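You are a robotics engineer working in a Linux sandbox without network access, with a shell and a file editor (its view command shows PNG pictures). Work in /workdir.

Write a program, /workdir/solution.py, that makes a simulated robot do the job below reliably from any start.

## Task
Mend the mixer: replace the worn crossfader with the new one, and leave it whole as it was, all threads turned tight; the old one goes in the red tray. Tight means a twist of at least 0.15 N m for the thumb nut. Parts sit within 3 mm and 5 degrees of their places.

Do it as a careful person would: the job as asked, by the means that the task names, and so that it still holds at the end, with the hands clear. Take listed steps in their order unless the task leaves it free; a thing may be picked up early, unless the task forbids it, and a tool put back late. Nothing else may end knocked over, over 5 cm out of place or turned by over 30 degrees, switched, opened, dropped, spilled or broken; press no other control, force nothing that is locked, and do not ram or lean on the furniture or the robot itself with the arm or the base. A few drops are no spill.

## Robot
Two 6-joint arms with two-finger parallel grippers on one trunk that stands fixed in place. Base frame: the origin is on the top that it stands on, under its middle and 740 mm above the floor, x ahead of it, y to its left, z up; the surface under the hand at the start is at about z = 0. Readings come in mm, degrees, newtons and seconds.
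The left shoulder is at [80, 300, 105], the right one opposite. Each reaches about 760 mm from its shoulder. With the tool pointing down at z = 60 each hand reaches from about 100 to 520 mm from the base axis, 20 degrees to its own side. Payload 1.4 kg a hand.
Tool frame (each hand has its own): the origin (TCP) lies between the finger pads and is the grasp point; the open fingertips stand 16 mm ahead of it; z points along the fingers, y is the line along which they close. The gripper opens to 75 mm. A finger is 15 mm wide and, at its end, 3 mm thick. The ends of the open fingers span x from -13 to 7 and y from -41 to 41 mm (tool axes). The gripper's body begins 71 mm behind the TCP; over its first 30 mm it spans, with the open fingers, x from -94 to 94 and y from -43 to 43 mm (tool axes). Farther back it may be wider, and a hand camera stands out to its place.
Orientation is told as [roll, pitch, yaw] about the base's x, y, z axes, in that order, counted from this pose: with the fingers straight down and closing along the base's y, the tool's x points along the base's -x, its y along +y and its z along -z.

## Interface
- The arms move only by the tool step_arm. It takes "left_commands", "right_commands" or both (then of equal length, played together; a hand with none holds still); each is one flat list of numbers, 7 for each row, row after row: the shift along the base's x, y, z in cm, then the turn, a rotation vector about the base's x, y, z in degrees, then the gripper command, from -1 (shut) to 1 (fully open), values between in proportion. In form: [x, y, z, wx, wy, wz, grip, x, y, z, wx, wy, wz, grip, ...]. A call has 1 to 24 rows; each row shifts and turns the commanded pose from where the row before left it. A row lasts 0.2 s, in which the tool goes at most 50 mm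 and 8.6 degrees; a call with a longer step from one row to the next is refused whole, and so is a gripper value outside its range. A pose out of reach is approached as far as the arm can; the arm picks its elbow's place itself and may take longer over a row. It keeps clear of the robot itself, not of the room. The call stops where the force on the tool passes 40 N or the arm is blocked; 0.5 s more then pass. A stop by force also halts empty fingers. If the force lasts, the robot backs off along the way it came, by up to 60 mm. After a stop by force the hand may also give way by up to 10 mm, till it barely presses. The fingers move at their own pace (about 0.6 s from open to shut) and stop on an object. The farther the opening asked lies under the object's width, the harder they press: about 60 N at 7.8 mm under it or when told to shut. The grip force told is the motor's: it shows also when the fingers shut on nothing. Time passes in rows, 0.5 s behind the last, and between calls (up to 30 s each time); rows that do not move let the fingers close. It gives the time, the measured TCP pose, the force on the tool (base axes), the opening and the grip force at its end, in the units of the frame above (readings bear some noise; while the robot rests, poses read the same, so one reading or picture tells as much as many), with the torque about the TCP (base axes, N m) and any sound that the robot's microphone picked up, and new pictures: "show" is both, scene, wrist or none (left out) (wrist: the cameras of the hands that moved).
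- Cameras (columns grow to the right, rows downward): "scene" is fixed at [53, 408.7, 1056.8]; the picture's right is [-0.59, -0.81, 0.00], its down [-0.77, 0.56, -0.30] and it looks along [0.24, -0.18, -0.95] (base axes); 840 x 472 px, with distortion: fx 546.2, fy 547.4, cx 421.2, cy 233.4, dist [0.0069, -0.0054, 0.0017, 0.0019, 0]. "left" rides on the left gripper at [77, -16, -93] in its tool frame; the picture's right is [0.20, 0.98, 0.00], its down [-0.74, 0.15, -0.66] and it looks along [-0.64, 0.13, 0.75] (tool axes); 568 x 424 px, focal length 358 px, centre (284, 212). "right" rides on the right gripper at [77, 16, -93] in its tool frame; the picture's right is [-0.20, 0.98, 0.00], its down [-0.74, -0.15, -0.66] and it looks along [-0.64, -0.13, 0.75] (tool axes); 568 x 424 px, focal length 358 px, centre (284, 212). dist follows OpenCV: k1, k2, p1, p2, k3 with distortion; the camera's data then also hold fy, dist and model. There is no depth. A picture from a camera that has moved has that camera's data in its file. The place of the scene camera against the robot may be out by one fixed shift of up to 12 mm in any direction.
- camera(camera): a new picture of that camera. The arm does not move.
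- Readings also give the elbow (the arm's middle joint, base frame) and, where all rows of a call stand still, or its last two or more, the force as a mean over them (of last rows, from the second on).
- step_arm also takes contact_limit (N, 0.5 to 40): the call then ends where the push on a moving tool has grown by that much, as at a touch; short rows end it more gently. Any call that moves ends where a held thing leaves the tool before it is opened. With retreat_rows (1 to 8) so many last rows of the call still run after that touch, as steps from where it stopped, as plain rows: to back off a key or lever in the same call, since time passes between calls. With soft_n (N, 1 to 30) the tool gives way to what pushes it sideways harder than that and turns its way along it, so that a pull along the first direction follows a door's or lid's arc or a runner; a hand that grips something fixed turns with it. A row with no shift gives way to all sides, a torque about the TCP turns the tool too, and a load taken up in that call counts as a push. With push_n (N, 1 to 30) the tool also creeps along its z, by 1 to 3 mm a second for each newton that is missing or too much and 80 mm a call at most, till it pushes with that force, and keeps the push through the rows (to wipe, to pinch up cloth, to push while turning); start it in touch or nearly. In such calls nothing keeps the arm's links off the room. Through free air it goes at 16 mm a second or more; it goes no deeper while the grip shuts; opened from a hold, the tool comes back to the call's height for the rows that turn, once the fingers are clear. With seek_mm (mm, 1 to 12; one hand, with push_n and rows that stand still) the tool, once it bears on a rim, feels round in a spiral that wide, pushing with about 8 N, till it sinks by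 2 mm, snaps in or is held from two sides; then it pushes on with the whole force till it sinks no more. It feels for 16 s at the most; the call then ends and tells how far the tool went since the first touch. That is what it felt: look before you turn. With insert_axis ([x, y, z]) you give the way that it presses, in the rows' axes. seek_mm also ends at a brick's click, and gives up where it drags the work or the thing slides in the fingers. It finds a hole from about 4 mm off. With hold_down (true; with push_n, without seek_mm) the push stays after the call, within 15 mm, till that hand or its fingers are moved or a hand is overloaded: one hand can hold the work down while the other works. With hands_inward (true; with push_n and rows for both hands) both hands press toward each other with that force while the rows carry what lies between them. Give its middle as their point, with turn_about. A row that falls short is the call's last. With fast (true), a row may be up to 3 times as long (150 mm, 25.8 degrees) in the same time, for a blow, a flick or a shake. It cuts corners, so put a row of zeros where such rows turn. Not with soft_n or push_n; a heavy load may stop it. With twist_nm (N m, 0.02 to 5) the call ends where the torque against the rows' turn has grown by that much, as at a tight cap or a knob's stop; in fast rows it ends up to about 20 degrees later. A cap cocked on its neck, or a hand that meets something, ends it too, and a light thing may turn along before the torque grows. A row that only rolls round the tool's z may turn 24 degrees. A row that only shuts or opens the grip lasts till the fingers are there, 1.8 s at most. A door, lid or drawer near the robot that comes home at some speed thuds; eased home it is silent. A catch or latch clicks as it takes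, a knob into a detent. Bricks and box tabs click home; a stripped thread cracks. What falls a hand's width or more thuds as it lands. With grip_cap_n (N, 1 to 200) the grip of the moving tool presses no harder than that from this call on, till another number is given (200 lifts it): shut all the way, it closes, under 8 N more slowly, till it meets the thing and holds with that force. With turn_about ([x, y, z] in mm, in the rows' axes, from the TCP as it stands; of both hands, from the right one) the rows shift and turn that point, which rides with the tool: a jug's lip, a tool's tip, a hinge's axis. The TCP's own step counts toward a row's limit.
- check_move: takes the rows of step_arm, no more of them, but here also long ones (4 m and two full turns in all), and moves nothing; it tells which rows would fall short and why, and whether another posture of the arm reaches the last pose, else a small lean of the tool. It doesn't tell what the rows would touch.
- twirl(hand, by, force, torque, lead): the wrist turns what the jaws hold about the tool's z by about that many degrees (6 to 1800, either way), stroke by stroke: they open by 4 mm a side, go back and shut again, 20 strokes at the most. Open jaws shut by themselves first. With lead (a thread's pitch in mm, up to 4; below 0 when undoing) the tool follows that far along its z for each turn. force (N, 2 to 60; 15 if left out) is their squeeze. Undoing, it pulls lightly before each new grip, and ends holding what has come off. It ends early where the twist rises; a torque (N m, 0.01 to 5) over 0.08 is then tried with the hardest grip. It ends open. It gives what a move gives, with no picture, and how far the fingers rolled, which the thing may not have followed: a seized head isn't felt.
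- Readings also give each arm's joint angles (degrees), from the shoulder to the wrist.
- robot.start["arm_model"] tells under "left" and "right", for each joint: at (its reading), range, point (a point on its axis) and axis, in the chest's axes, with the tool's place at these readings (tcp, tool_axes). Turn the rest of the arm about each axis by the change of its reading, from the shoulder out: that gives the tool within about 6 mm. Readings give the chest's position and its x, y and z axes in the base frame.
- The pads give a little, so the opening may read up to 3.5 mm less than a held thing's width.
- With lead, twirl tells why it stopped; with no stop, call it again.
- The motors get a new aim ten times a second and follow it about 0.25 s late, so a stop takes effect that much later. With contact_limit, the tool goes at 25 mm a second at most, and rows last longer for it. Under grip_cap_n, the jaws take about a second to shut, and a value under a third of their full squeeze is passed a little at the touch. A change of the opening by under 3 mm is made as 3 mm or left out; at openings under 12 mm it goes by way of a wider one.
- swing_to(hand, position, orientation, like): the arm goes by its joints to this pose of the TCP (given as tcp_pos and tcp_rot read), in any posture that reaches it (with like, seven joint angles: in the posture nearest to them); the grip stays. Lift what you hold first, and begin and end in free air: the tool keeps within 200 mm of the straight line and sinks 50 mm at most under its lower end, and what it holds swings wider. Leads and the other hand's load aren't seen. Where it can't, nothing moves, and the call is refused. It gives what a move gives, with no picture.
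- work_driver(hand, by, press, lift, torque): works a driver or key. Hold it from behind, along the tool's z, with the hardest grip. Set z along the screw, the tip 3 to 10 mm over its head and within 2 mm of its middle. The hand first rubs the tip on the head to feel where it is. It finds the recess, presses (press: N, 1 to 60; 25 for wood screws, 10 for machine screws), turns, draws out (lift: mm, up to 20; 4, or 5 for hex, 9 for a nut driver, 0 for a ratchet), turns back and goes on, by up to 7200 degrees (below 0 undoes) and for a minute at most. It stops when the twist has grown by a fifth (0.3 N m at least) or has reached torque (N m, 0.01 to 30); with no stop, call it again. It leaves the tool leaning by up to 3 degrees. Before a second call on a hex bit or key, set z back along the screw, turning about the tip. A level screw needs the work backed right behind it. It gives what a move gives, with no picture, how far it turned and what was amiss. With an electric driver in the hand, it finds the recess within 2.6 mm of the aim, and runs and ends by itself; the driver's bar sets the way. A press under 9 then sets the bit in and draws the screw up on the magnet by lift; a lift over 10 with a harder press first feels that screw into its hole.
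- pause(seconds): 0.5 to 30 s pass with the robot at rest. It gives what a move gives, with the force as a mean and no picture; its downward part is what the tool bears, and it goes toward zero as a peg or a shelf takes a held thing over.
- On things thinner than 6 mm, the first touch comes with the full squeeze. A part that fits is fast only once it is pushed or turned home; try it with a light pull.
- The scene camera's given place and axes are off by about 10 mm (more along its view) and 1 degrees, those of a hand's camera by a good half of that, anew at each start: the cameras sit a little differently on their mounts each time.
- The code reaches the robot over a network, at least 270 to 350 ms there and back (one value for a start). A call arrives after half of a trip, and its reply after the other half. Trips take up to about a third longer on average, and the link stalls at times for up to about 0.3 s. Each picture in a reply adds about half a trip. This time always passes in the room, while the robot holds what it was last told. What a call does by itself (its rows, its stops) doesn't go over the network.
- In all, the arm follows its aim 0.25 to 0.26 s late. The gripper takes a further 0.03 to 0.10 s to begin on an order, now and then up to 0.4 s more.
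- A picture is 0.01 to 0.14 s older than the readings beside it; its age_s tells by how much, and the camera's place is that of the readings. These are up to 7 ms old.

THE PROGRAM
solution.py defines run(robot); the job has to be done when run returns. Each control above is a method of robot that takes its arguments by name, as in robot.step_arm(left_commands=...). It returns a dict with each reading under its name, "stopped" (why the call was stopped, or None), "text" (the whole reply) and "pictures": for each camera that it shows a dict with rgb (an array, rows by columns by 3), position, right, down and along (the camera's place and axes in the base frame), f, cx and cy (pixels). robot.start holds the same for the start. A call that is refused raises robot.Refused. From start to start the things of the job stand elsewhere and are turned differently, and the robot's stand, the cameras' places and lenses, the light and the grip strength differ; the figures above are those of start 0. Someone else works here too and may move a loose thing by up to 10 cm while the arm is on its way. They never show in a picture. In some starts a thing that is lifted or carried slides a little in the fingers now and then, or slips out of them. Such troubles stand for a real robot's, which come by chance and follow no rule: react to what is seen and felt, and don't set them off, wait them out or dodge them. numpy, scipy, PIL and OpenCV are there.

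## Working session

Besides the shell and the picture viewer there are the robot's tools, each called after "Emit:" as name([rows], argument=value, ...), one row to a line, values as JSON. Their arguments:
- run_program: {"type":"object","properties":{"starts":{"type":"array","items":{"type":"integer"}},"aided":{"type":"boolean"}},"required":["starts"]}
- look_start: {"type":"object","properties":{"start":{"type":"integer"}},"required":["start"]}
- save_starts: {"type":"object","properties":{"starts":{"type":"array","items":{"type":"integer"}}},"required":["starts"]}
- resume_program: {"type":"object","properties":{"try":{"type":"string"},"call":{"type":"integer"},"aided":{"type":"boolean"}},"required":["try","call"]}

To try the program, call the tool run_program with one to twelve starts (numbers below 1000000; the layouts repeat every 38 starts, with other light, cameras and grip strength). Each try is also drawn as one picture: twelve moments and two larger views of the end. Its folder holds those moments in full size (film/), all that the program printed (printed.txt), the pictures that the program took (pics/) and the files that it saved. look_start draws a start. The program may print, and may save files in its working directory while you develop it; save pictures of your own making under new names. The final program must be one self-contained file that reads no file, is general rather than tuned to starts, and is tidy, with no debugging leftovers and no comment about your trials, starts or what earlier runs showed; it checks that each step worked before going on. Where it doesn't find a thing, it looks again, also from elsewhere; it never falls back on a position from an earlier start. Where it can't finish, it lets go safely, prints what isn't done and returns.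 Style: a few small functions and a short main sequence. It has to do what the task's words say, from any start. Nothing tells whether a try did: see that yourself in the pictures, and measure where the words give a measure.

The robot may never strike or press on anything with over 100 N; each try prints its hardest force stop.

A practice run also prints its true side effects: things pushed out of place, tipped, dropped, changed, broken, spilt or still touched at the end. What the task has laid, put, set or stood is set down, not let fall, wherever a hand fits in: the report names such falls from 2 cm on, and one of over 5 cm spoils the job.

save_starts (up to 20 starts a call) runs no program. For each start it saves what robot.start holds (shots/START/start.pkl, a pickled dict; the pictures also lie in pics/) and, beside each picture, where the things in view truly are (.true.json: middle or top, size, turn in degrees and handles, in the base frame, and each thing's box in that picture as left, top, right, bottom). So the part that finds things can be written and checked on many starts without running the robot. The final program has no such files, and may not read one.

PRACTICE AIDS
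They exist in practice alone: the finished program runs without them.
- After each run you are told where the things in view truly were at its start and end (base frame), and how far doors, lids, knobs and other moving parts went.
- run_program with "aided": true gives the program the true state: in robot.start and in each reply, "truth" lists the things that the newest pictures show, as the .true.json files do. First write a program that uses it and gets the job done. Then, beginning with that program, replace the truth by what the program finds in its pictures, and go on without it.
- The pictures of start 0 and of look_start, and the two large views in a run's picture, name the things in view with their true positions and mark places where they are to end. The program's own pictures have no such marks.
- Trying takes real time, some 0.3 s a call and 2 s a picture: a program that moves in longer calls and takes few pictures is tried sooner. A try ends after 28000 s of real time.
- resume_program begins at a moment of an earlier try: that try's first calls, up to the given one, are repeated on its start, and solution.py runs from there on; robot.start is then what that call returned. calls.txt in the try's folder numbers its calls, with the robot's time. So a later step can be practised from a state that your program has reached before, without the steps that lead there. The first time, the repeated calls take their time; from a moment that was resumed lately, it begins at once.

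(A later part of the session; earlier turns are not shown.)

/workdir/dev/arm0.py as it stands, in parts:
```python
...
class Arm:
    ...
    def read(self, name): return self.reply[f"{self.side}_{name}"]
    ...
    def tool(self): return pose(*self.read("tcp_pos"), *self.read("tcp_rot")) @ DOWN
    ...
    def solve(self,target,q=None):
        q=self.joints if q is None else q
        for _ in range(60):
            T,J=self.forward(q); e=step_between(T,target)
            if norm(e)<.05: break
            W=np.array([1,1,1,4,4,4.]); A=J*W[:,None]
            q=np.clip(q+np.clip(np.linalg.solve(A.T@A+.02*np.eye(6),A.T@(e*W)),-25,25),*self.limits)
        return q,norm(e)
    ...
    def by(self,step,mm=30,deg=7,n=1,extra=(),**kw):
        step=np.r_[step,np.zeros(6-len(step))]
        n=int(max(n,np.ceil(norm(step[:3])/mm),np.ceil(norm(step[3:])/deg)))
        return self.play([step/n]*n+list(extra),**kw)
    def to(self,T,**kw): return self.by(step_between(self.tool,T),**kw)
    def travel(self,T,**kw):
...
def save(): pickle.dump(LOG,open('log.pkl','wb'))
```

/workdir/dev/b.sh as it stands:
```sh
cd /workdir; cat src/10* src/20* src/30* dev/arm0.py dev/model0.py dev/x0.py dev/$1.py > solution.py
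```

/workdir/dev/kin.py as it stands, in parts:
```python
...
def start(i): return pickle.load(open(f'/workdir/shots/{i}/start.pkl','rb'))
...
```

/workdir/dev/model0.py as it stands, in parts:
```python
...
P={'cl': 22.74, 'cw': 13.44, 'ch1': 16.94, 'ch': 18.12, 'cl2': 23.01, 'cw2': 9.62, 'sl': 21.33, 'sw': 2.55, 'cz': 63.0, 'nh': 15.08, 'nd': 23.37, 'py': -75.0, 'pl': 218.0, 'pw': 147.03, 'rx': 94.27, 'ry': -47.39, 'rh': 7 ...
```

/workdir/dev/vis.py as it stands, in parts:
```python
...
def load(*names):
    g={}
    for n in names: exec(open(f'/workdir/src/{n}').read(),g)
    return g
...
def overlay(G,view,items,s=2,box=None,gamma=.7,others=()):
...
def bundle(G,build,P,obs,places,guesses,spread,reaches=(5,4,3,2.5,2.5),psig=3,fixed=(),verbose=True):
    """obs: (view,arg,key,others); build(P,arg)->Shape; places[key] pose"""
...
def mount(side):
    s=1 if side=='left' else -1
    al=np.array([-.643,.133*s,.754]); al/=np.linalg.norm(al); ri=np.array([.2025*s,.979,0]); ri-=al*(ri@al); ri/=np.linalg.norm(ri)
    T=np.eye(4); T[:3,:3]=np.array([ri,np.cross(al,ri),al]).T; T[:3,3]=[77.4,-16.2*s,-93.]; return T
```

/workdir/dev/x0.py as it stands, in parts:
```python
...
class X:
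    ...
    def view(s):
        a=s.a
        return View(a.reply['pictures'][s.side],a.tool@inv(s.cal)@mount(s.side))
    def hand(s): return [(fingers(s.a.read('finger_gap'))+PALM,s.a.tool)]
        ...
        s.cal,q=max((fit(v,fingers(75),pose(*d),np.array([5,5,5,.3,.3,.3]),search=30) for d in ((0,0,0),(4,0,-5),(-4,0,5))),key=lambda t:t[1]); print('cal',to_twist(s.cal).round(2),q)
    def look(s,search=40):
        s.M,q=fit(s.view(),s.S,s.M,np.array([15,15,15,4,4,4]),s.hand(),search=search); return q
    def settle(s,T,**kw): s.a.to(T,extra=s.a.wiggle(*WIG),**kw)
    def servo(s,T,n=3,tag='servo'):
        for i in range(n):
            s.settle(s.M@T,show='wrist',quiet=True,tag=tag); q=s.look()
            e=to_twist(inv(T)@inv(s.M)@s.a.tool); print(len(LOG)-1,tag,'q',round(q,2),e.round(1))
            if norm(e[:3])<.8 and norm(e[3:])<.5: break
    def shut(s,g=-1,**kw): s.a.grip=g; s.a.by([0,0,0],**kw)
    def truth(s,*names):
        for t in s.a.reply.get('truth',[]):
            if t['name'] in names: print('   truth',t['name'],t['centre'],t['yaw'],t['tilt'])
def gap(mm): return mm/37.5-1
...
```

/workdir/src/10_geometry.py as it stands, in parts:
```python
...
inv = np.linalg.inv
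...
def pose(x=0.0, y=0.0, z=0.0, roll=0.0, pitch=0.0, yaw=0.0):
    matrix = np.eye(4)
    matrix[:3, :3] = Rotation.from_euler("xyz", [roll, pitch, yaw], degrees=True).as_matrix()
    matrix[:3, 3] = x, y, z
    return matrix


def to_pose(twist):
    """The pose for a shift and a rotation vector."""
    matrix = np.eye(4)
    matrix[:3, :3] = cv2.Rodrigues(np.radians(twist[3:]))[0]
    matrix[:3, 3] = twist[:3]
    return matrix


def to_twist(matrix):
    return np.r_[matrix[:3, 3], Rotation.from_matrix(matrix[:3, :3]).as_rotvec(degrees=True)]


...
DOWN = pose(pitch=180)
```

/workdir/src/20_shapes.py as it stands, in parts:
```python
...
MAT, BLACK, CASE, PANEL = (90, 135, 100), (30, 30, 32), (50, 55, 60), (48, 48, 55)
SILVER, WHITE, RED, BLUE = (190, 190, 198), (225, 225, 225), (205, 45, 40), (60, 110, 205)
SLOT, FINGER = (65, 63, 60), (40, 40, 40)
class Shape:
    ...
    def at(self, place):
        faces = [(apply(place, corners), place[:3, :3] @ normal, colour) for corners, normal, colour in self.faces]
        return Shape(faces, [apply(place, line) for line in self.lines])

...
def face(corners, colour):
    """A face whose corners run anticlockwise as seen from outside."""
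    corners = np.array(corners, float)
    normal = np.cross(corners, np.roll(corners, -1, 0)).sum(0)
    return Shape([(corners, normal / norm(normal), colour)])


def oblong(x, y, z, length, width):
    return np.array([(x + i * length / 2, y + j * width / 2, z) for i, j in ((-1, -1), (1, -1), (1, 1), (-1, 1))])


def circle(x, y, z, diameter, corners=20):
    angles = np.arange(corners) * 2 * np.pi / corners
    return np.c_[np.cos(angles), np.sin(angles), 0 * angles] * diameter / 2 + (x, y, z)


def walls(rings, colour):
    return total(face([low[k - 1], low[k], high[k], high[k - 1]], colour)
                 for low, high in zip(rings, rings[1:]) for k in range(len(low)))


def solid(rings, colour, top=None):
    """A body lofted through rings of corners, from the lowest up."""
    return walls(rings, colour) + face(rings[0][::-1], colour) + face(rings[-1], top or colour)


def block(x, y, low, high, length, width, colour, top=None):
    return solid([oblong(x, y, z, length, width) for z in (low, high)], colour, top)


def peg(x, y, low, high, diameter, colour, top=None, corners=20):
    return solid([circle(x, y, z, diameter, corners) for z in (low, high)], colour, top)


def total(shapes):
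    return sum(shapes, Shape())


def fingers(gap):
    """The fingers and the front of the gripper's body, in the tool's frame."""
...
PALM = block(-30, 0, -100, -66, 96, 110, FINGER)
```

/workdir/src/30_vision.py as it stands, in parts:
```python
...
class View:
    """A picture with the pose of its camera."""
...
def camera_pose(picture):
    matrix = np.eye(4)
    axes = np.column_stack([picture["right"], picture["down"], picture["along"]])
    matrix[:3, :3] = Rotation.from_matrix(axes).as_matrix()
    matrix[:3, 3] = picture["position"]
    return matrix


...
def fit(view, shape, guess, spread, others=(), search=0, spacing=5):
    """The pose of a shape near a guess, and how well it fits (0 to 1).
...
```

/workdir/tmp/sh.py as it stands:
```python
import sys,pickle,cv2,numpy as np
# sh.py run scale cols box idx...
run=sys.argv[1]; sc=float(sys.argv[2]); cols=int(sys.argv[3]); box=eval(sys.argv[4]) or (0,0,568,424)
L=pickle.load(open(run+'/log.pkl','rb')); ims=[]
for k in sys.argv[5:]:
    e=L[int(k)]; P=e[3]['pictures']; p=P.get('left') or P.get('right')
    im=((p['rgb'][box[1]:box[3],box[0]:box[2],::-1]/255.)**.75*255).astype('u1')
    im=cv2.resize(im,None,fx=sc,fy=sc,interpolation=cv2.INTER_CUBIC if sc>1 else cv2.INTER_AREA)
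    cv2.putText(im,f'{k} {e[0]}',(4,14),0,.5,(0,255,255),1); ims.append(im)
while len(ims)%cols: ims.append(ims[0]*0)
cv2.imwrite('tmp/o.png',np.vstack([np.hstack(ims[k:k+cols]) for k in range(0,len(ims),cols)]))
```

```bash
cd /workdir && cat > tmp/open.py <<'E'
import sys; sys.path.insert(0,'dev')
from vis import *
G=load('10_geometry.py','20_shapes.py','30_vision.py'); globals().update(G)
exec(open('dev/model0.py').read())
P0=P
DECK,BOARD,BEIGE=(140,140,150),(30,100,55),(195,185,170)
def frame(outer,inner,colour): return total(face([outer[k-1],outer[k],inner[k],inner[k-1]],colour) for k in range(4))
def fader(P,col):
    return block(0,0,0,P['fb'],84,20,BOARD)+block(0,0,P['fb'],P['fh'],P['fl'],P['fw'],col)+face(oblong(0,0,P['fh']+.05,P['fsl'],P['fsw']),SLOT)+block(0,0,P['fh'],38,P['vl'],P['vw'],SILVER)
def deck(P):
    rim=oblong(0,-75,58,220,150); hole=oblong(0,P['wy'],58,P['wl'],P['ww']); fl=oblong(0,P['wy'],P['wz'],P['wl'],P['ww'])
    s=frame(rim,hole,DECK)+walls([hole,fl],CASE)+face(fl,BOARD)+walls([oblong(0,-75,4,220,150),rim],CASE)
    for k in (-1,1):
        s+=peg(k*85,-122,58,P['uz'],P['ud'],WHITE,corners=10)+face(oblong(k*36,-38,58.05,P['dw'],P['dl']),SLOT)+block(k*36,-38,58,P['vz'],P['vw'],P['vl'],SILVER)
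        s+=block(k*(P['sx']+P['st']/2),-107,P['wz'],P['sz'],P['st'],P['sW'],WHITE)
        for j in (-1,1): s+=block(k*(P['sx']-P['sL']/2),-107+j*(P['sW']/2-P['st2']/2),P['wz'],P['sz'],P['sL'],P['st2'],WHITE)
    return s
def rear(P):
    s=block(0,75,P['bz'],P['rz'],P['bl'],150,CASE,PANEL)
    for k in (-1,1):
        for i in range(4):
            y=P['ky']+i*P['kp']
            s+=solid([circle(k*P['kx'],y,61,15,12),circle(k*P['kx'],y,P['kz'],P['kd'],12)],PANEL,RED if i==3 else SILVER)
        for i in range(9):
            s+=face(oblong(k*P['lx'],P['ly']+i*P['lp'],P['rz']+.1,P['ll'],P['lw']),(30,90,40) if i<5 else (110,90,20) if i<7 else (110,25,25))
    return s
Q=dict(fb=2,fh=22,fl=84,fw=20,fsl=52,fsw=3,vl=8,vw=2.5,wy=-107,wl=124,ww=64,wz=35,uz=75,ud=6,dw=3,dl=50,vz=73,sx=43,st=3,sz=45,sW=28,sL=10,st2=3)
def build(Q,arg): return deck(Q)+rear(P0)+fader(Q,BEIGE).at(pose(0,-107,35))
cal=to_pose(np.array([-1.6,-3.12,-6.22,-0.31,-0.03,-0.21]))
L=pickle.load(open('runs/011_start2/log.pkl','rb'))
def vw(k):
    p=L[k][3]['pictures']['left']; tool=camera_pose(p)@inv(mount('left'))
    return View(p,tool@inv(cal)@mount('left')),[(fingers(75)+PALM,tool)]
if __name__=='__main__':
    sp=np.array([15,15,15,4,4,4]); M=pose(331,72,-2,yaw=-136)
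    obs=[];places={};guesses={}
    for k in (11,12,13,14,15,17,18,20,21):
        v,oth=vw(k)
        pl,q=fit(v,build(Q,0),M,sp,oth,search=40); print(k,round(q,2),to_twist(inv(M)@pl).round(1))
        obs.append((v,0,k,oth)); places[k]=pl; guesses[k]=M
    if len(sys.argv)>1:
      for r in ((8,6,5,4),(4,3,2.5),(3,2.5,2.5)): Q=bundle(G,build,Q,obs,places,guesses,sp,reaches=r,psig=2,fixed=('fb',))
    cv2.imwrite('tmp/o.png',np.hstack([overlay(G,obs[i][0],[(build(Q,0),places[obs[i][2]])],2,others=obs[i][3],box=(40,0,540,400)) for i in (1,6)]))
E
python3 tmp/open.py
```

```text
11 0.57 [ 2.6 -6.8 -4.2 -2.  -1.  -0.5]
12 0.55 [ 1.4 -5.1 -4.4 -2.  -0.9 -0.3]
13 0.57 [ 0.8 -6.1 -2.4 -2.  -0.9 -0.4]
14 0.52 [ 5.  -6.8 -5.5 -2.3 -1.5  0. ]
15 0.44 [ 4.5 -4.7 -5.5 -2.2 -1.5 -0.1]
17 0.48 [ 0.9 -4.3 -6.6 -2.1 -0.9 -0.4]
18 0.42 [-0.1 -3.2 -6.7 -2.1 -1.  -0.3]
20 0.59 [ 0.4 -6.7 -4.6 -2.3 -0.8 -0.1]
21 0.58 [ 1.  -5.8 -3.2 -1.8 -1.3 -0.2]
```

View /workdir/tmp/o.png

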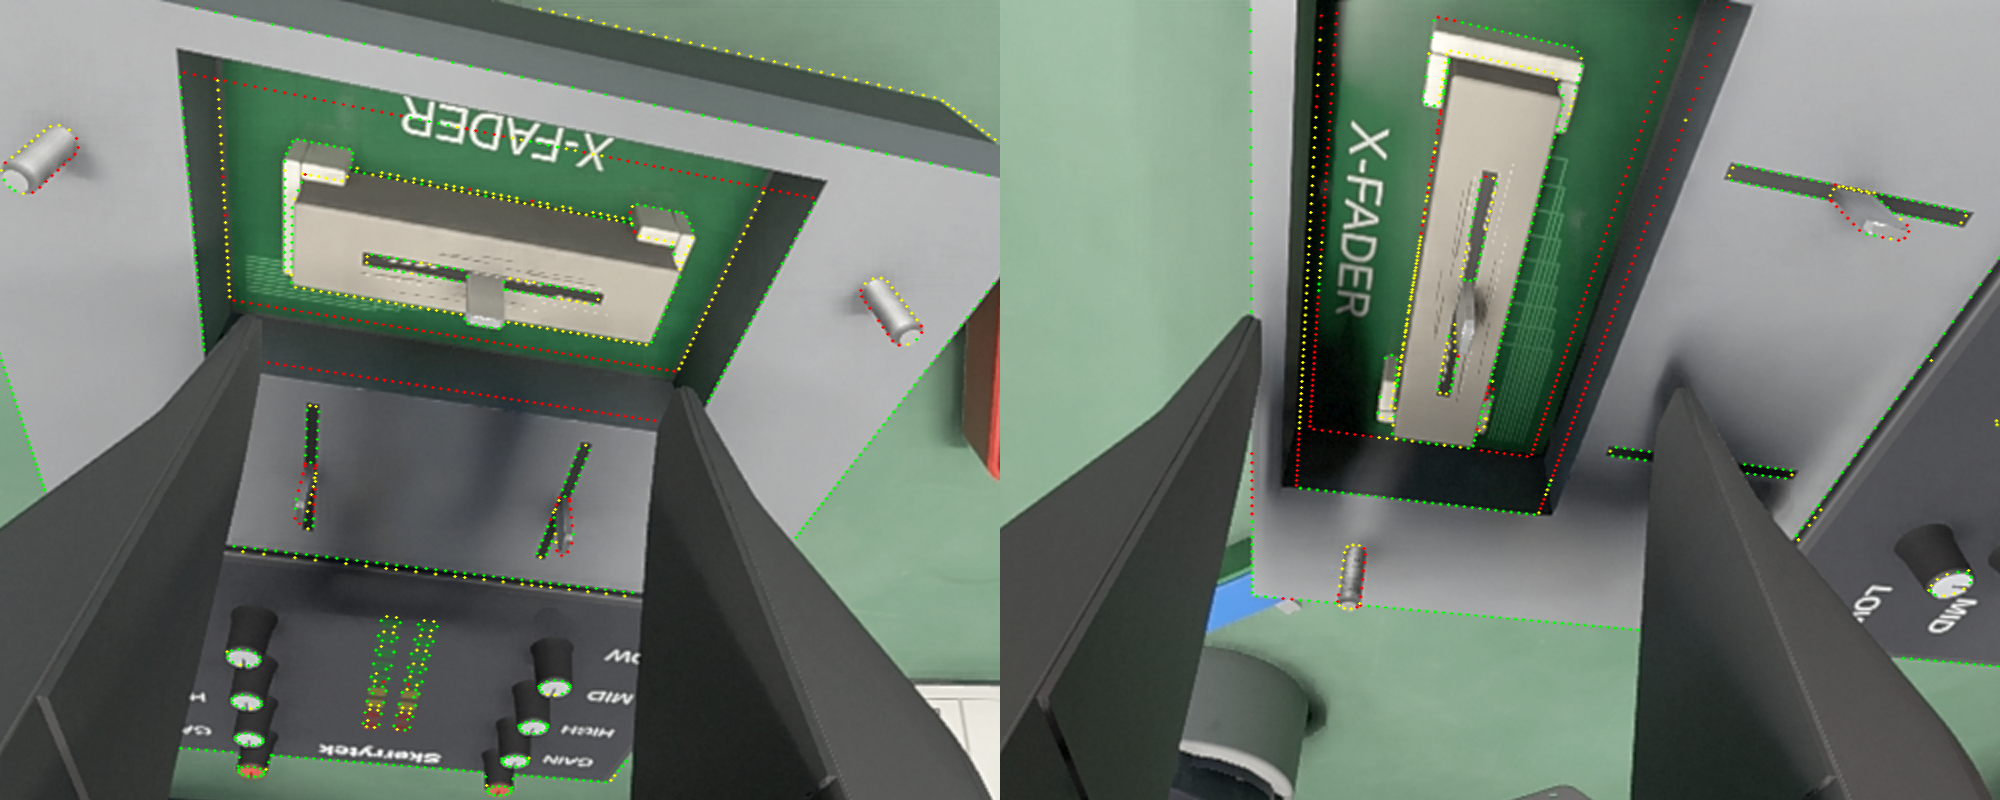

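```bash
cd /workdir && sed -i 's/ww=64/ww=72/; s/walls(\[oblong(0,-75,4,220,150),rim\],CASE)/walls([oblong(0,-75,P["bz"],220,150),rim],CASE)/; s/st2=3)/st2=3,bz=2)/' tmp/open.py && python3 tmp/open.py 1
```

```text
11 0.64 [ 2.6 -6.7 -4.3 -2.  -1.  -0.5]
12 0.62 [ 1.4 -5.1 -4.4 -2.  -0.9 -0.3]
13 0.63 [ 0.8 -5.9 -2.5 -2.1 -0.9 -0.4]
14 0.61 [ 4.9 -6.7 -5.6 -2.4 -1.5  0. ]
15 0.55 [ 4.5 -4.7 -5.5 -2.3 -1.6 -0.1]
17 0.59 [ 1.  -4.3 -6.8 -2.2 -0.9 -0.5]
18 0.55 [ 0.  -3.1 -6.8 -2.2 -1.  -0.3]
20 0.66 [ 0.3 -6.7 -4.6 -2.3 -0.7 -0.1]
21 0.66 [ 1.  -5.7 -3.3 -1.8 -1.3 -0.2]
reach 8 quality 0.592
reach 6 quality 0.678
reach 5 quality 0.683
reach 4 quality 0.684
fh=21.60(0.11), fl=83.95(0.19), fw=19.55(0.08), fsl=53.89(0.28), fsw=2.85(0.09), vl=7.85(0.26), vw=1.70(0.16), wy=-106.97(0.03), wl=124.08(0.08), ww=71.83(0.05), wz=32.93(0.14), uz=76.63(0.22), ud=3.71(0.15), dw=3.08(0.06), dl=51.78(0.24), vz=72.81(0.43), sx=42.70(0.09), st=3.02(0.13), sz=47.03(0.21), sW=27.59(0.12), sL=9.35(0.13), st2=3.03(0.11), bz=5.92(0.50)
reach 4 quality 0.683
reach 3 quality 0.686
reach 2.5 quality 0.685
fh=21.61(0.12), fl=83.82(0.21), fw=19.57(0.09), fsl=53.94(0.29), fsw=2.94(0.09), vl=7.90(0.30), vw=1.66(0.18), wy=-106.96(0.03), wl=124.10(0.09), ww=71.85(0.06), wz=32.95(0.16), uz=76.63(0.23), ud=3.74(0.17), dw=3.09(0.06), dl=51.82(0.25), vz=73.08(0.53), sx=42.69(0.09), st=3.06(0.15), sz=46.99(0.23), sW=27.62(0.13), sL=9.37(0.13), st2=3.08(0.12), bz=6.29(0.51)
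reach 3 quality 0.683
reach 2.5 quality 0.684
reach 2.5 quality 0.683
fh=21.61(0.12), fl=83.81(0.21), fw=19.57(0.09), fsl=53.94(0.30), fsw=2.94(0.09), vl=7.93(0.31), vw=1.65(0.18), wy=-106.95(0.03), wl=124.10(0.09), ww=71.85(0.06), wz=32.94(0.16), uz=76.64(0.23), ud=3.73(0.17), dw=3.09(0.06), dl=51.82(0.25), vz=73.23(0.53), sx=42.69(0.09), st=3.08(0.15), sz=46.98(0.23), sW=27.62(0.13), sL=9.36(0.14), st2=3.08(0.12), bz=6.32(0.51)
```

View /workdir/tmp/o.png

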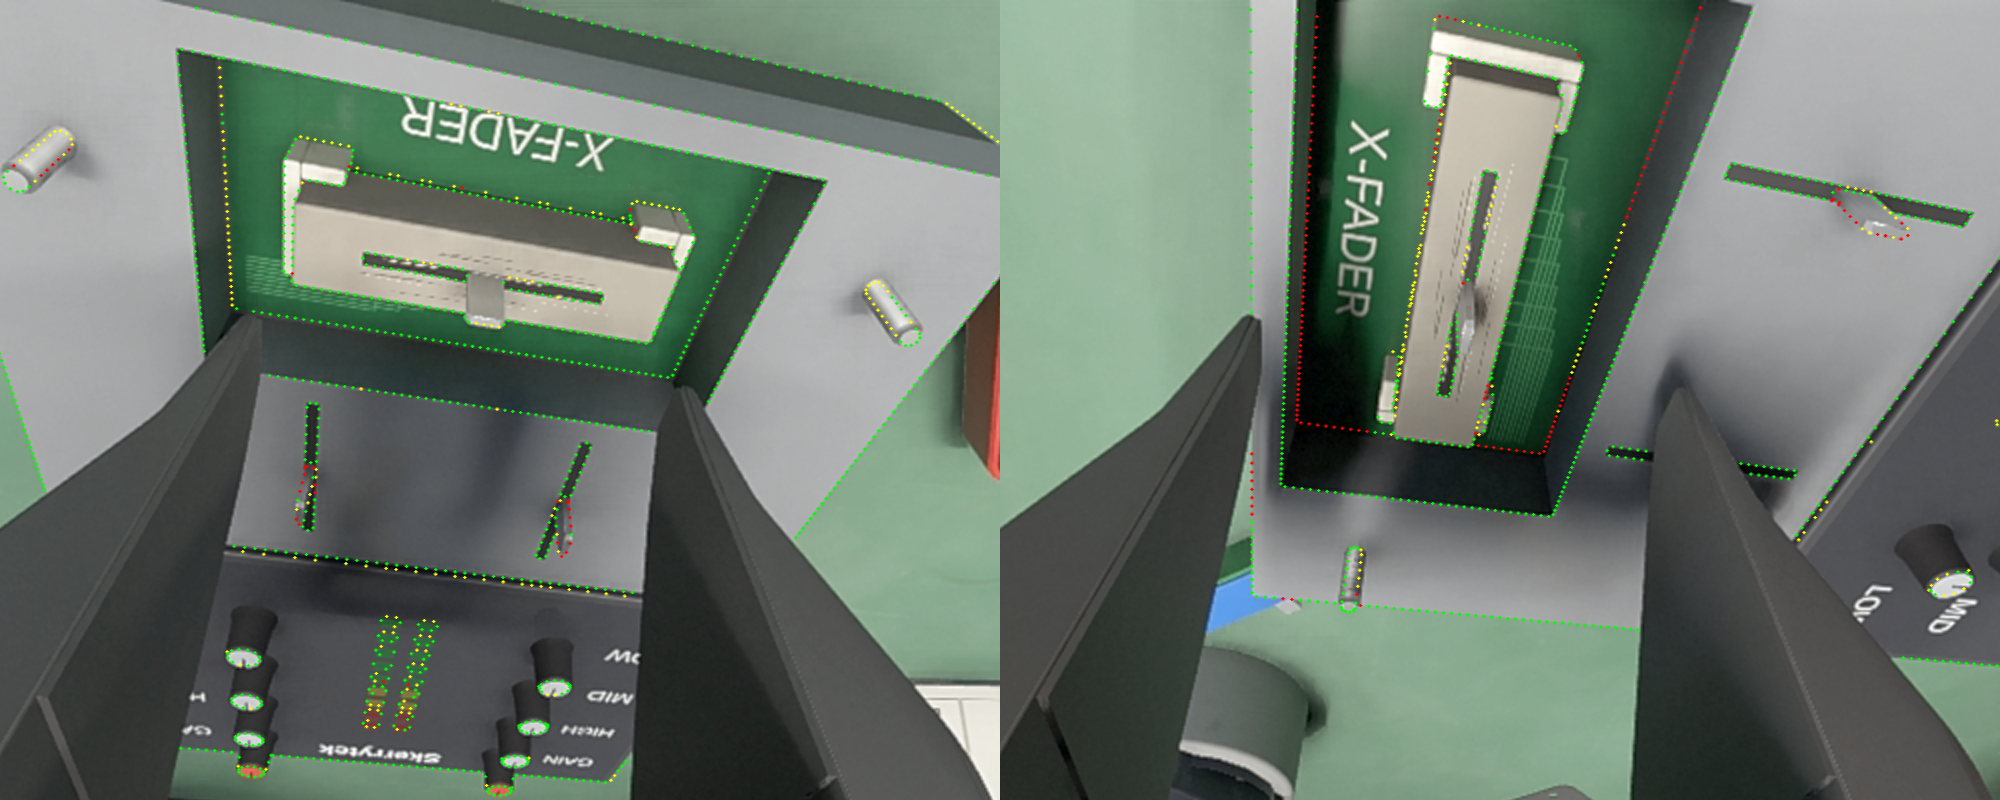

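```bash
cd /workdir
python3 - <<'E'
import pickle
for r in ('007','008','009','010'):
    L=pickle.load(open(f'runs/{r}_start2/log.pkl','rb'))
    print(r,[(k,e[0],round(e[3]['left_finger_gap'])) for k,e in enumerate(L) if 'left' in e[3].get('pictures',{})])
E
```

```text
007 [(1, 'over', 75), (3, 'servo', 30), (4, 'servo', 30), (5, 'servo', 30), (6, 'servo', 30), (7, 'servo', 30), (8, 'shut', 14), (16, 'pulled', 14), (19, 'low', 14), (21, 'open', 29), (22, 'left', 29), (25, 'servo', 40), (26, 'servo', 40), (27, 'servo', 40), (28, 'servo', 40), (29, 'servo', 40), (30, 'shut', 23), (38, 'pulled', 23), (41, 'low', 23), (43, 'open', 40), (44, 'left', 40), (47, 'servo', 40), (48, 'servo', 40), (49, 'servo', 40), (50, 'servo', 40), (51, 'servo', 40), (52, 'shut', 23), (60, 'pulled', 23), (63, 'low', 23), (65, 'open', 40), (66, 'left', 40), (69, 'servo', 40), (70, 'servo', 40), (71, 'servo', 40), (72, 'servo', 40), (74, 'after', 40), (76, 'after', 40)]
008 [(0, '', 37), (1, 'servo', 37), (3, 'servo', 37), (4, 'servo', 37), (6, 'turn', 23), (11, 'turn', 23), (16, 'turn', 23), (21, 'turn', 22), (26, 'turn', 23), (31, 'turn', 23), (36, 'turn', 23), (41, 'turn', 23), (46, 'turn', 23), (51, 'turn', 23), (56, 'turn', 23), (61, 'turn', 22), (66, 'turn', 23), (71, 'turn', 23)]Traceback (most recent call last):
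  File "<stdin>", line 3, in <module>
FileNotFoundError: [Errno 2] No such file or directory: 'runs/009_start2/log.pkl'
```

```bash
cd /workdir && cat dev/e6.py; python3 - <<'E'
import pickle
for r in ('010',):
    L=pickle.load(open(f'runs/{r}_start2/log.pkl','rb'))
    print(r,[(k,e[0],round(e[3]['left_finger_gap'])) for k,e in enumerate(L) if 'left' in e[3].get('pictures',{})])
E
python3 tmp/sh.py runs/007_start2 3 4 "(170,90,340,270)" 7 8 16 22 29 38 44 72; cp tmp/o.png tmp/o1.png
```

```text
def run(robot):
    x=X(robot); a=x.a
    x.cal=to_pose(np.array([-1.6,-3.12,-6.22,-0.31,-0.03,-0.21]))
    x.M=pose(330,68,0,yaw=-135); x.S=mixer([],[-1]); a.grip=gap(38)
    a.by([0,0,0],show='wrist'); x.look()
    def park(spot):
        x.shut(-1,tag='shut',show='wrist',grip_cap_n=30); a.by([0,0,15],mm=4,tag='lift',show='wrist'); a.by([0,0,25],tag='lift',show='wrist')
        a.travel(pose(*spot,125)@DOWN,quiet=True)
        a.to(pose(*spot,30)@DOWN,tag='low',show='wrist')
        a.by([0,0,-25],mm=3,contact_limit=4,tag='touch')
        x.shut(gap(40),tag='open',show='wrist'); a.by([0,0,25],show='wrist',tag='left'); a.by([0,0,80],quiet=True)
    y0=90+a.joints[5]*-1+85; print(a.joints,y0)
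    x.servo(pose(-85,-122,106,yaw=y0)@DOWN,1); print(a.joints)
    x.servo(pose(-85,-122,82,yaw=y0)@DOWN); B=a.tool
    a.by([0,0,0,0,0,-170],deg=8,quiet=True)
    x.servo(pose(-85,-122,82,yaw=y0-170)@DOWN); A=a.tool
    def arc(A,B,s,n,dz):
        P=[]
        for t in np.linspace(0,1,n+1):
            e=step_between(pose(*A[:3,3])@pose(yaw=s*170)@pose(*-A[:3,3])@A,B)
            P.append(stepped(pose(*A[:3,3])@pose(yaw=s*170*t)@pose(*-A[:3,3])@A,e*t+np.array([0,0,dz*t,0,0,0])))
        return [step_between(p,q) for p,q in zip(P,P[1:])]
    for i in range(14):
        a.grip=-1; a.play([np.zeros(6)]+arc(A,B,1,21,.45),tag='turn',grip_cap_n=20,quiet=i not in(0,13))
        if i==13: break
        a.grip=gap(38); a.play([np.zeros(6)]+arc(B,A,-1,21,0),tag='back',quiet=i>0)
    x.S=mixer([],[])
    park((260,470))
    a.grip=gap(35)
    a.travel(x.M@pose(-94.3,-60,125,yaw=90)@DOWN,quiet=True)
    x.servo(pose(-94.3,-66,108,yaw=90)@DOWN,2)
    x.servo(pose(-94.3,-66,80,yaw=90)@DOWN)
    x.shut(-1,tag='shut',show='wrist',grip_cap_n=200)
    for i in range(5): a.by([0,0,8],mm=4,tag='lift',show='both' if i==4 else 'wrist'); x.truth('face plate')
    save()
010 [(0, '', 40), (2, 'servo', 40), (3, 'servo', 40), (4, 'servo', 40), (5, 'servo', 40), (7, 'servo', 40), (8, 'servo', 40), (36, 'shut', 23), (37, 'lift', 23), (38, 'lift', 23), (40, 'low', 23), (42, 'open', 40), (43, 'left', 40), (46, 'servo', 35), (47, 'servo', 35), (48, 'servo', 35), (49, 'servo', 35), (50, 'shut', 12), (51, 'lift', 12), (52, 'lift', 12), (53, 'lift', 12), (54, 'lift', 12), (55, 'lift', 12)]
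```

View /workdir/tmp/o1.png

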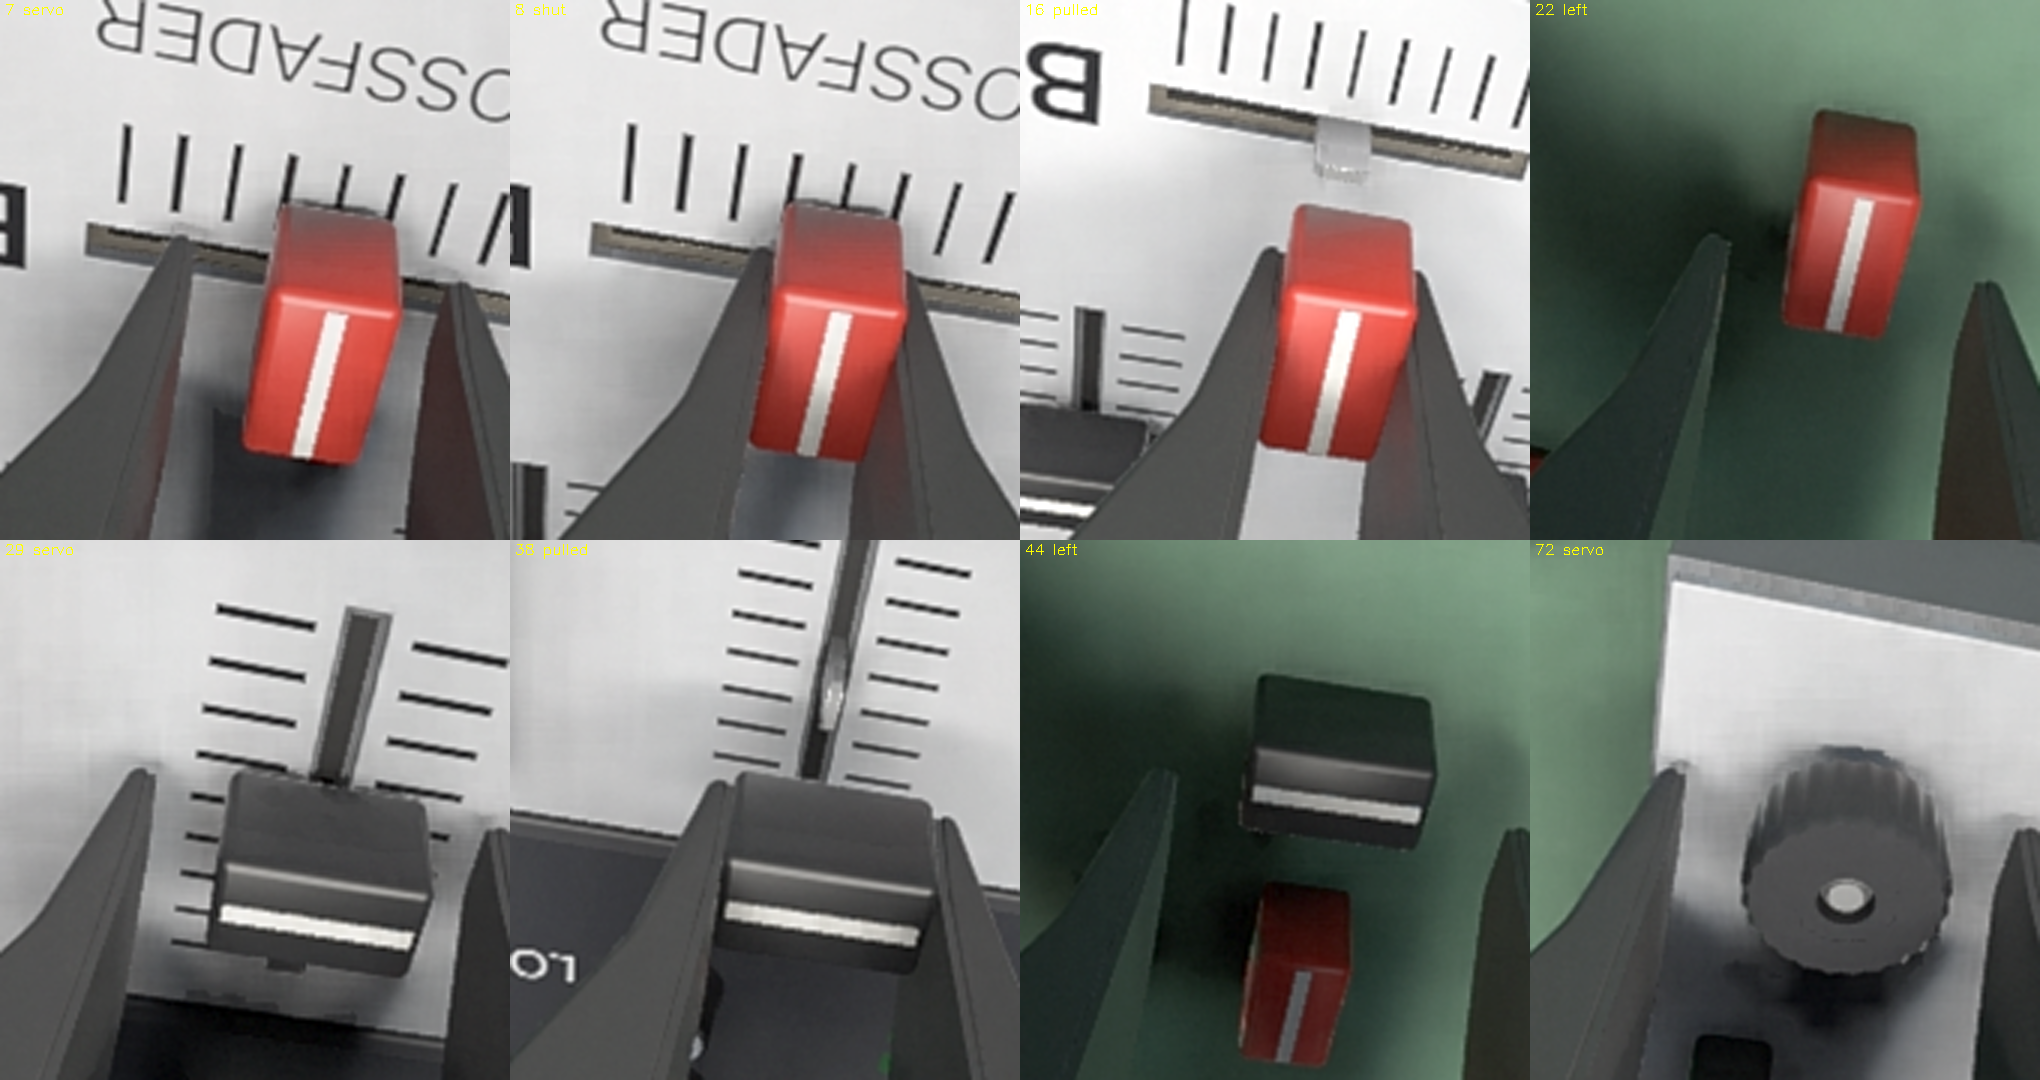

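```bash
cd /workdir && cat > tmp/r.py <<'E'
import sys; sys.path.insert(0,'dev')
from vis import *
G=load('10_geometry.py','20_shapes.py','30_vision.py'); globals().update(G)
exec(open('dev/arm0.py').read())
class R: start=pickle.load(open('shots/2/start.pkl','rb'))
a=Arm(R,'left'); print(a.limits, a.points.round(0), a.axes.round(2), a.rest, a.home.round(1),sep='\n')
for yaw in (0,45,90):
  for tilt,z in ((35,21),(25,21),(-45,42)):
    out=[]
    for r in (120,160,200,240,280,320,360,400):
        T=pose(60+r,300,z,yaw=yaw)@pose(pitch=tilt)@DOWN
        q,e=a.solve(T,np.array([0,25,76,80,0,0.])*0+a.rest)
        out.append(f'{r}:'+(str(q.round().astype(int).tolist()).replace(' ','') if e<1 else '-'))
    print(yaw,tilt,T[:3,2].round(2),*out)
E
python3 tmp/r.py
```

```text
[[-148.  -88.    2.  -88.    2. -118.]
 [ 173.  118.  175.   88.  178.  118.]]
[[ 60. 300.  64.]
 [ 80. 300. 105.]
 [192. 299. 344.]
 [444. 297. 356.]
 [482. 297. 281.]
 [442. 297. 247.]]
[[ 0.    0.   -1.  ]
 [ 0.01  1.    0.  ]
 [ 0.01  1.    0.  ]
 [ 0.01  1.    0.  ]
 [ 1.   -0.01 -0.02]
 [ 0.02  0.    1.  ]]
[ 0.45 25.11 75.91 80.19 89.72  0.43]
[[ -1.    0.   -0.  395.1]
 [  0.    1.   -0.  296.4]
 [  0.   -0.   -1.  116.8]
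 [  0.    0.    0.    1. ]]
0 35 [-0.57  0.   -0.82] 120:[0,18,126,71,90,0] 160:[0,25,116,74,90,0] 200:[0,32,104,79,90,0] 240:[0,40,91,84,90,0] 280:- 320:- 360:- 400:-
0 25 [-0.42  0.   -0.91] 120:[0,8,131,66,90,0] 160:[0,16,122,68,90,0] 200:[0,23,111,71,90,0] 240:[0,31,99,75,90,0] 280:[0,39,86,80,90,0] 320:[0,48,70,87,90,0] 360:- 400:-
0 -45 [ 0.71  0.   -0.71] 120:[0,-85,162,59,90,0] 160:[0,-69,163,42,90,0] 200:[0,-53,161,26,90,0] 240:[0,-38,158,15,90,0] 280:[0,-25,152,7,90,0] 320:[0,-13,145,3,90,0] 360:[0,-4,137,1,90,0] 400:[0,5,129,2,90,0]
45 35 [-0.41 -0.41 -0.82] 120:[-24,14,131,68,78,18] 160:[-20,20,122,70,76,21] 200:[-18,27,112,73,75,23] 240:[-16,34,101,77,74,25] 280:[-14,41,88,82,73,26] 320:- 360:- 400:-
45 25 [-0.3  -0.3  -0.91] 120:[-21,4,136,64,80,22] 160:[-18,11,127,64,79,25] 200:[-16,18,118,66,78,27] 240:[-14,25,107,69,77,29] 280:[-12,33,95,73,77,30] 320:[-11,41,82,78,76,31] 360:[-10,51,65,86,76,32] 400:-
45 -45 [ 0.5   0.5  -0.71] 120:[46,-44,155,71,135,92] 160:[32,-40,154,53,134,72] 200:[24,-31,151,40,131,61] 240:[19,-21,146,31,129,55] 280:[16,-12,141,25,128,52] 320:[13,-3,133,22,127,49] 360:[12,5,125,21,126,47] 400:[10,13,116,21,126,46]
90 35 [-0.   -0.57 -0.82] 120:[-48,1,145,61,67,37] 160:[-39,6,139,58,64,45] 200:[-33,12,132,57,61,51] 240:[-29,17,125,57,60,56] 280:[-25,23,116,58,59,60] 320:[-22,29,106,60,58,63] 360:[-20,36,95,63,57,66] 400:[-18,44,82,67,57,68]
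90 25 [-0.   -0.42 -0.91] 120:[-43,-10,147,60,72,45] 160:[-35,-3,142,56,70,53] 200:[-29,4,135,54,68,59] 240:[-25,10,127,54,67,63] 280:[-21,17,118,55,67,67] 320:[-19,24,108,56,66,69] 360:[-17,31,97,60,66,71] 400:[-15,39,84,64,66,73]
90 -45 [ 0.    0.71 -0.71] 120:- 160:- 200:- 240:[20,7,122,70,132,117] 280:[17,14,113,69,132,114] 320:[15,21,104,70,133,111] 360:[14,28,92,72,133,109] 400:[12,37,79,76,134,107]
```

```bash
cd /workdir && cat >> dev/model0.py <<'E'
DECK,BOARD,BEIGE=(140,140,150),(30,100,55),(195,185,170)
def frame(outer,inner,colour): return total(face([outer[k-1],outer[k],inner[k],inner[k-1]],colour) for k in range(4))
def fader(col):
    return block(0,0,0,2,83.6,19.6,BOARD)+block(0,0,2,21.7,83.6,19.6,col)+face(oblong(0,0,21.75,54,3),SLOT)+block(0,0,21.7,38,7.8,2,SILVER)
def deck():
    rim=oblong(0,-75,58,220,150); hole=oblong(0,-107,58,124,72); fl=oblong(0,-107,33.3,124,72)
    s=frame(rim,hole,DECK)+walls([hole,fl],CASE)+face(fl,BOARD)+walls([oblong(0,-75,5,220,150),rim],CASE)
    for k in (-1,1):
        s+=face(circle(k*85,-122,76.5,4.5,10),WHITE)+face(oblong(k*36,-38,58.05,3,52),SLOT)
        s+=block(k*44.25,-107,34.5,47,3,27.6,WHITE)
        for j in (-1,1): s+=block(k*38.05,-107+j*12.3,34.5,47,9.4,3,WHITE)
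    s+=block(0,75,P['bz'],P['rz'],P['bl'],150,CASE,PANEL)
    for k in (-1,1):
        for i in range(4):
            y=P['ky']+i*P['kp']
            s+=solid([circle(k*P['kx'],y,61,15,12),circle(k*P['kx'],y,P['kz'],P['kd'],12)],PANEL,RED if i==3 else SILVER)
        for i in range(9):
            s+=face(oblong(k*P['lx'],P['ly']+i*P['lp'],P['rz']+.1,P['ll'],P['lw']),(30,90,40) if i<5 else (110,90,20) if i<7 else (110,25,25))
    return s
E
python3 - <<'E'
s=open('/workdir/dev/x0.py').read()
s=s.replace("def look(s,search=40):\n        s.M,q=fit(s.view(),s.S,s.M,np.array([15,15,15,4,4,4]),s.hand(),search=search); return q","def look(s,search=40):\n        s.M,q=fit(s.view(),s.S,s.M,np.array([15,15,15,4,4,4]),s.hand()+list(getattr(s,'oth',[])),search=search); return q")
s=s.replace("t['centre'],t['yaw'],t['tilt'])","t['centre'],t['yaw'],t['tilt'],t['foot_top_z'])")
open('/workdir/dev/x0.py','w').write(s)
E
cat > dev/e8.py <<'E'
def run(robot):
    x=X(robot); a=x.a
    x.cal=to_pose(np.array([-1.6,-3.12,-6.22,-0.31,-0.03,-0.21]))
    x.M=pose(331,72,-2,yaw=-136)@to_pose([1,-4,-6,-2,-1,-.3]); a.grip=gap(38)
    x.S=deck()+fader(BEIGE).at(pose(0,-107,35))
    a.travel(x.M@pose(0,-107,115,yaw=180)@DOWN,quiet=True)
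    x.servo(pose(0,-107,95,yaw=180)@DOWN,1); print(a.joints)
    x.servo(pose(0,-107,60,yaw=180)@DOWN,2)
    x.shut(-1,tag='shut',show='wrist',grip_cap_n=200)
    for i in range(8):
        r=a.by([0,0,8],mm=4,tag='pull')
        if 'pop' in r['text']: break
    a.by([0,0,30],tag='up',show='wrist'); x.truth('worn crossfader','scratch mixer')
    a.travel(pose(402,316,110,yaw=-11)@DOWN,quiet=True)
    a.to(pose(402,316,50,yaw=-11)@DOWN,tag='low',show='wrist')
    a.by([0,0,-35],mm=3,contact_limit=4,tag='touch')
    x.shut(gap(40),tag='open'); a.by([0,0,80],tag='left',show='wrist'); x.truth('worn crossfader')
    # new fader: lying; frame L: x long, y = lever direction, z up, origin body centre on table
    LIE=pose(0,-11,10,roll=-90)
    x.S=fader(BLUE).at(LIE); x.M=pose(100,66,0,yaw=176); a.grip=gap(42)
    G=pose(16,0,20,yaw=0)@DOWN
    print(a.solve(x.M@G), a.solve(x.M@pose(yaw=180)@G))
    G=pose(-16,0,20,yaw=180)@DOWN
    a.travel(x.M@pose(z=80)@G,quiet=True)
    x.servo(pose(z=40)@G,2); x.servo(G,2)
    x.shut(-1,tag='shut',show='wrist')
    a.by([0,0,70],tag='up',show='wrist')
    B=pose(200,270,0,yaw=-90)
    a.travel(B@pose(z=70)@G,quiet=True); print(a.joints)
    a.to(B@pose(z=20)@G,tag='low')
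    a.by([0,0,-35],mm=3,contact_limit=4,tag='touch')
    x.shut(gap(42),tag='open'); a.by([0,0,60],tag='left',show='wrist'); x.truth('new crossfader')
    x.M=B; a.grip=gap(24)
    G=pose(0,19.5,7.5,yaw=90)@pose(pitch=35)@pose(z=16)@DOWN
    a.travel(x.M@pose(z=50)@G,quiet=True)
    x.servo(pose(z=35)@G,2); x.servo(pose(0,2,8)@G,2); x.servo(G,2)
    x.shut(-1,tag='shut',show='wrist',grip_cap_n=30)
    a.by([0,0,40],tag='up',show='wrist'); x.truth('new crossfader')
    G2=pose(0,0,28,yaw=90)@pose(pitch=-45)@pose(z=16)@DOWN
    a.travel(x.M@pose(z=25)@G2,tag='turned',show='wrist'); x.truth('new crossfader')
    a.by([0,0,-40],mm=3,contact_limit=4,tag='touch',show='wrist'); x.truth('new crossfader')
    x.shut(gap(30),tag='open',show='wrist'); x.truth('new crossfader')
    a.by([0,0,60],tag='left',show='wrist'); x.truth('new crossfader')
    save()
E
sh dev/b.sh e8
```

```text
(no output)
```

Emit:
resume_program(try="011_start2", call=247, aided=true)

```text
start 2: the program crashed; ended at 958 s after 37 calls; force stops 2, the hardest at 51 N; side effects: none; picture: runs/012_start2/film.png
truly, at the start (base frame, mm): scratch mixer middle [330.0, 68.0, 38.0], turned -135.0 degrees; face plate middle [277.0, 121.0, 69.0], turned -135.0 degrees; new crossfader middle [100.0, 58.0, 10.0], turned -4.0 degrees; thumb nut middle [304.0, 214.0, 69.0], turned -135.0 degrees; black fader cap middle [328.0, 120.0, 72.0], turned -135.0 degrees; thumb nut middle [183.0, 94.0, 69.0], turned -135.0 degrees; black fader cap middle [277.0, 69.0, 72.0], turned -135.0 degrees; red fader cap middle [254.0, 144.0, 72.0], turned -135.0 degrees; worn crossfader middle [254.0, 144.0, 54.0], turned -135.0 degrees; scrap tray top [402.0, 316.0, 4.0], turned -101.0 degrees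; red tray middle [402.0, 316.0, 13.0], turned -101.0 degrees; cable tie tub middle [354.0, -382.0, 56.0], turned -135.0 degrees; jack packet middle [262.0, -460.0, 20.0], turned -128.0 degrees; leaflet middle [774.0, 220.0, 133.0], turned -126.0 degrees; contact cleaner tin middle [177.0, -544.0, 70.0], turned -135.0 degrees
truly, at the end (base frame, mm): scratch mixer middle [330.0, 68.0, 38.0], turned -135.0 degrees; face plate middle [450.0, 538.0, 11.0], turned 33.0 degrees; new crossfader middle [210.0, 275.0, 10.0], turned 92.0 degrees; thumb nut middle [260.0, 476.0, 8.0], turned 6.0 degrees; black fader cap middle [219.0, 425.0, 9.0], turned -89.0 degrees; thumb nut middle [302.0, 475.0, 8.0], turned 113.0 degrees; black fader cap middle [259.0, 423.0, 9.0], turned -88.0 degrees; red fader cap middle [300.0, 424.0, 9.0], turned -89.0 degrees; worn crossfader middle [404.0, 316.0, 23.0], turned 170.0 degrees; scrap tray top [402.0, 316.0, 4.0], turned -101.0 degrees; cable tie tub middle [354.0, -382.0, 56.0], turned -135.0 degrees; red tray middle [402.0, 316.0, 13.0], turned -101.0 degrees; jack packet middle [262.0, -460.0, 20.0], turned -128.0 degrees; contact cleaner tin middle [177.0, -544.0, 70.0], turned -135.0 degrees
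topped in row 1 (left hand): the force on the tool passed its limit at 40 N (the readings are from after the stop); the commanded pose is now the measured one
21 up [120.3, 70.2, 92.3] [7.5, 2.5, -5.1] F [-1.5, 1.4, -2.6] T [-0.02, 0.0, 0.05] gap 21.4 54.0 stops so far: 1, the hardest at 40 N
[-10.8 -29.5 133.3  75.8  90.5  78.9]
23 low [198.2, 286.5, 40.7] [-0.3, -0.2, 90.4] F [0.5, -1.0, 2.2] T [0.06, 0.06, 0.06] gap 21.4 53.8 stops so far: 1, the hardest at 40 N
24 touch [198.2, 285.8, 26.5] [-0.1, 0.2, 90.2] F [0.5, 2.1, 1.1] T [-0.04, 0.02, -0.05] gap 21.4 53.4 stops so far: 1, the hardest at 40 N stopped in row 7 (left hand): the force on the tool changed by as much as was asked; the commanded pose now lies on the row's line, as far along as the tool got
25 open [198.2, 285.9, 26.3] [0.0, 0.2, 90.2] F [-0.5, -0.1, 0.7] T [-0.02, 0.03, 0.01] gap 42.2 0.0 stops so far: 1, the hardest at 40 N
26 left [197.7, 285.4, 84.1] [0.3, 0.3, 90.1] F [0.9, 1.0, -2.0] T [0.01, -0.03, 0.02] gap 42.2 0.1 stops so far: 1, the hardest at 40 N
   truth new crossfader [210.0, 275.0, 10.0] 92.0 90 [0.0, 20.0]
29 servo q 0.6 [-2.1 -3.8 -4.   0.5  1.7  1.2]
30 servo q 0.59 [-5.3 -4.9  0.   1.3  1.1  0.6]
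31 servo q 0.61 [  9.2  -6.6 -19.    1.3   3.    0.1]
32 servo q 0.6 [  5.2  -7.6 -14.9   1.3   2.7   0. ]
33 servo q 0.58 [ 17.5  -9.6 -23.2   2.3   5.7  -0.2]
34 servo q 0.58 [  6.9  -7.3 -15.9   2.    2.4   0.5]
35 shut [229.3, 267.8, 43.3] [-5.1, 23.1, -0.9] F [-1.6, -0.8, 15.9] T [-0.31, -1.41, -0.02] gap 0.0 22.4 stops so far: 2, the hardest at 51 N
36 up [232.5, 276.9, 57.9] [-1.3, 22.8, 0.0] F [-0.5, -0.1, -1.0] T [-0.07, -0.05, 0.0] gap 0.0 22.2 stops so far: 2, the hardest at 51 N
   truth new crossfader [210.0, 275.0, 10.0] 92.0 90 [0.0, 20.0]
Traceback (most recent call last):
  File "solution.py", line 539, in run
    a.travel(x.M@pose(z=25)@G2,tag='turned',show='wrist'); x.truth('new crossfader')
    ~~~~~~~~^^^^^^^^^^^^^^^^^^^^^^^^^^^^^^^^^^^^^^^^^^^^^
  File "solution.py", line 409, in travel
    q0=self.joints; q1,e=self.solve(T); assert e<1,(e,q1)
                                               ^^^
AssertionError: (np.float64(5.806831960025456), array([ 91.08744888, -68.11859948, 159.23826632,  88.        ,
       148.78619692,  93.33136354]))
```

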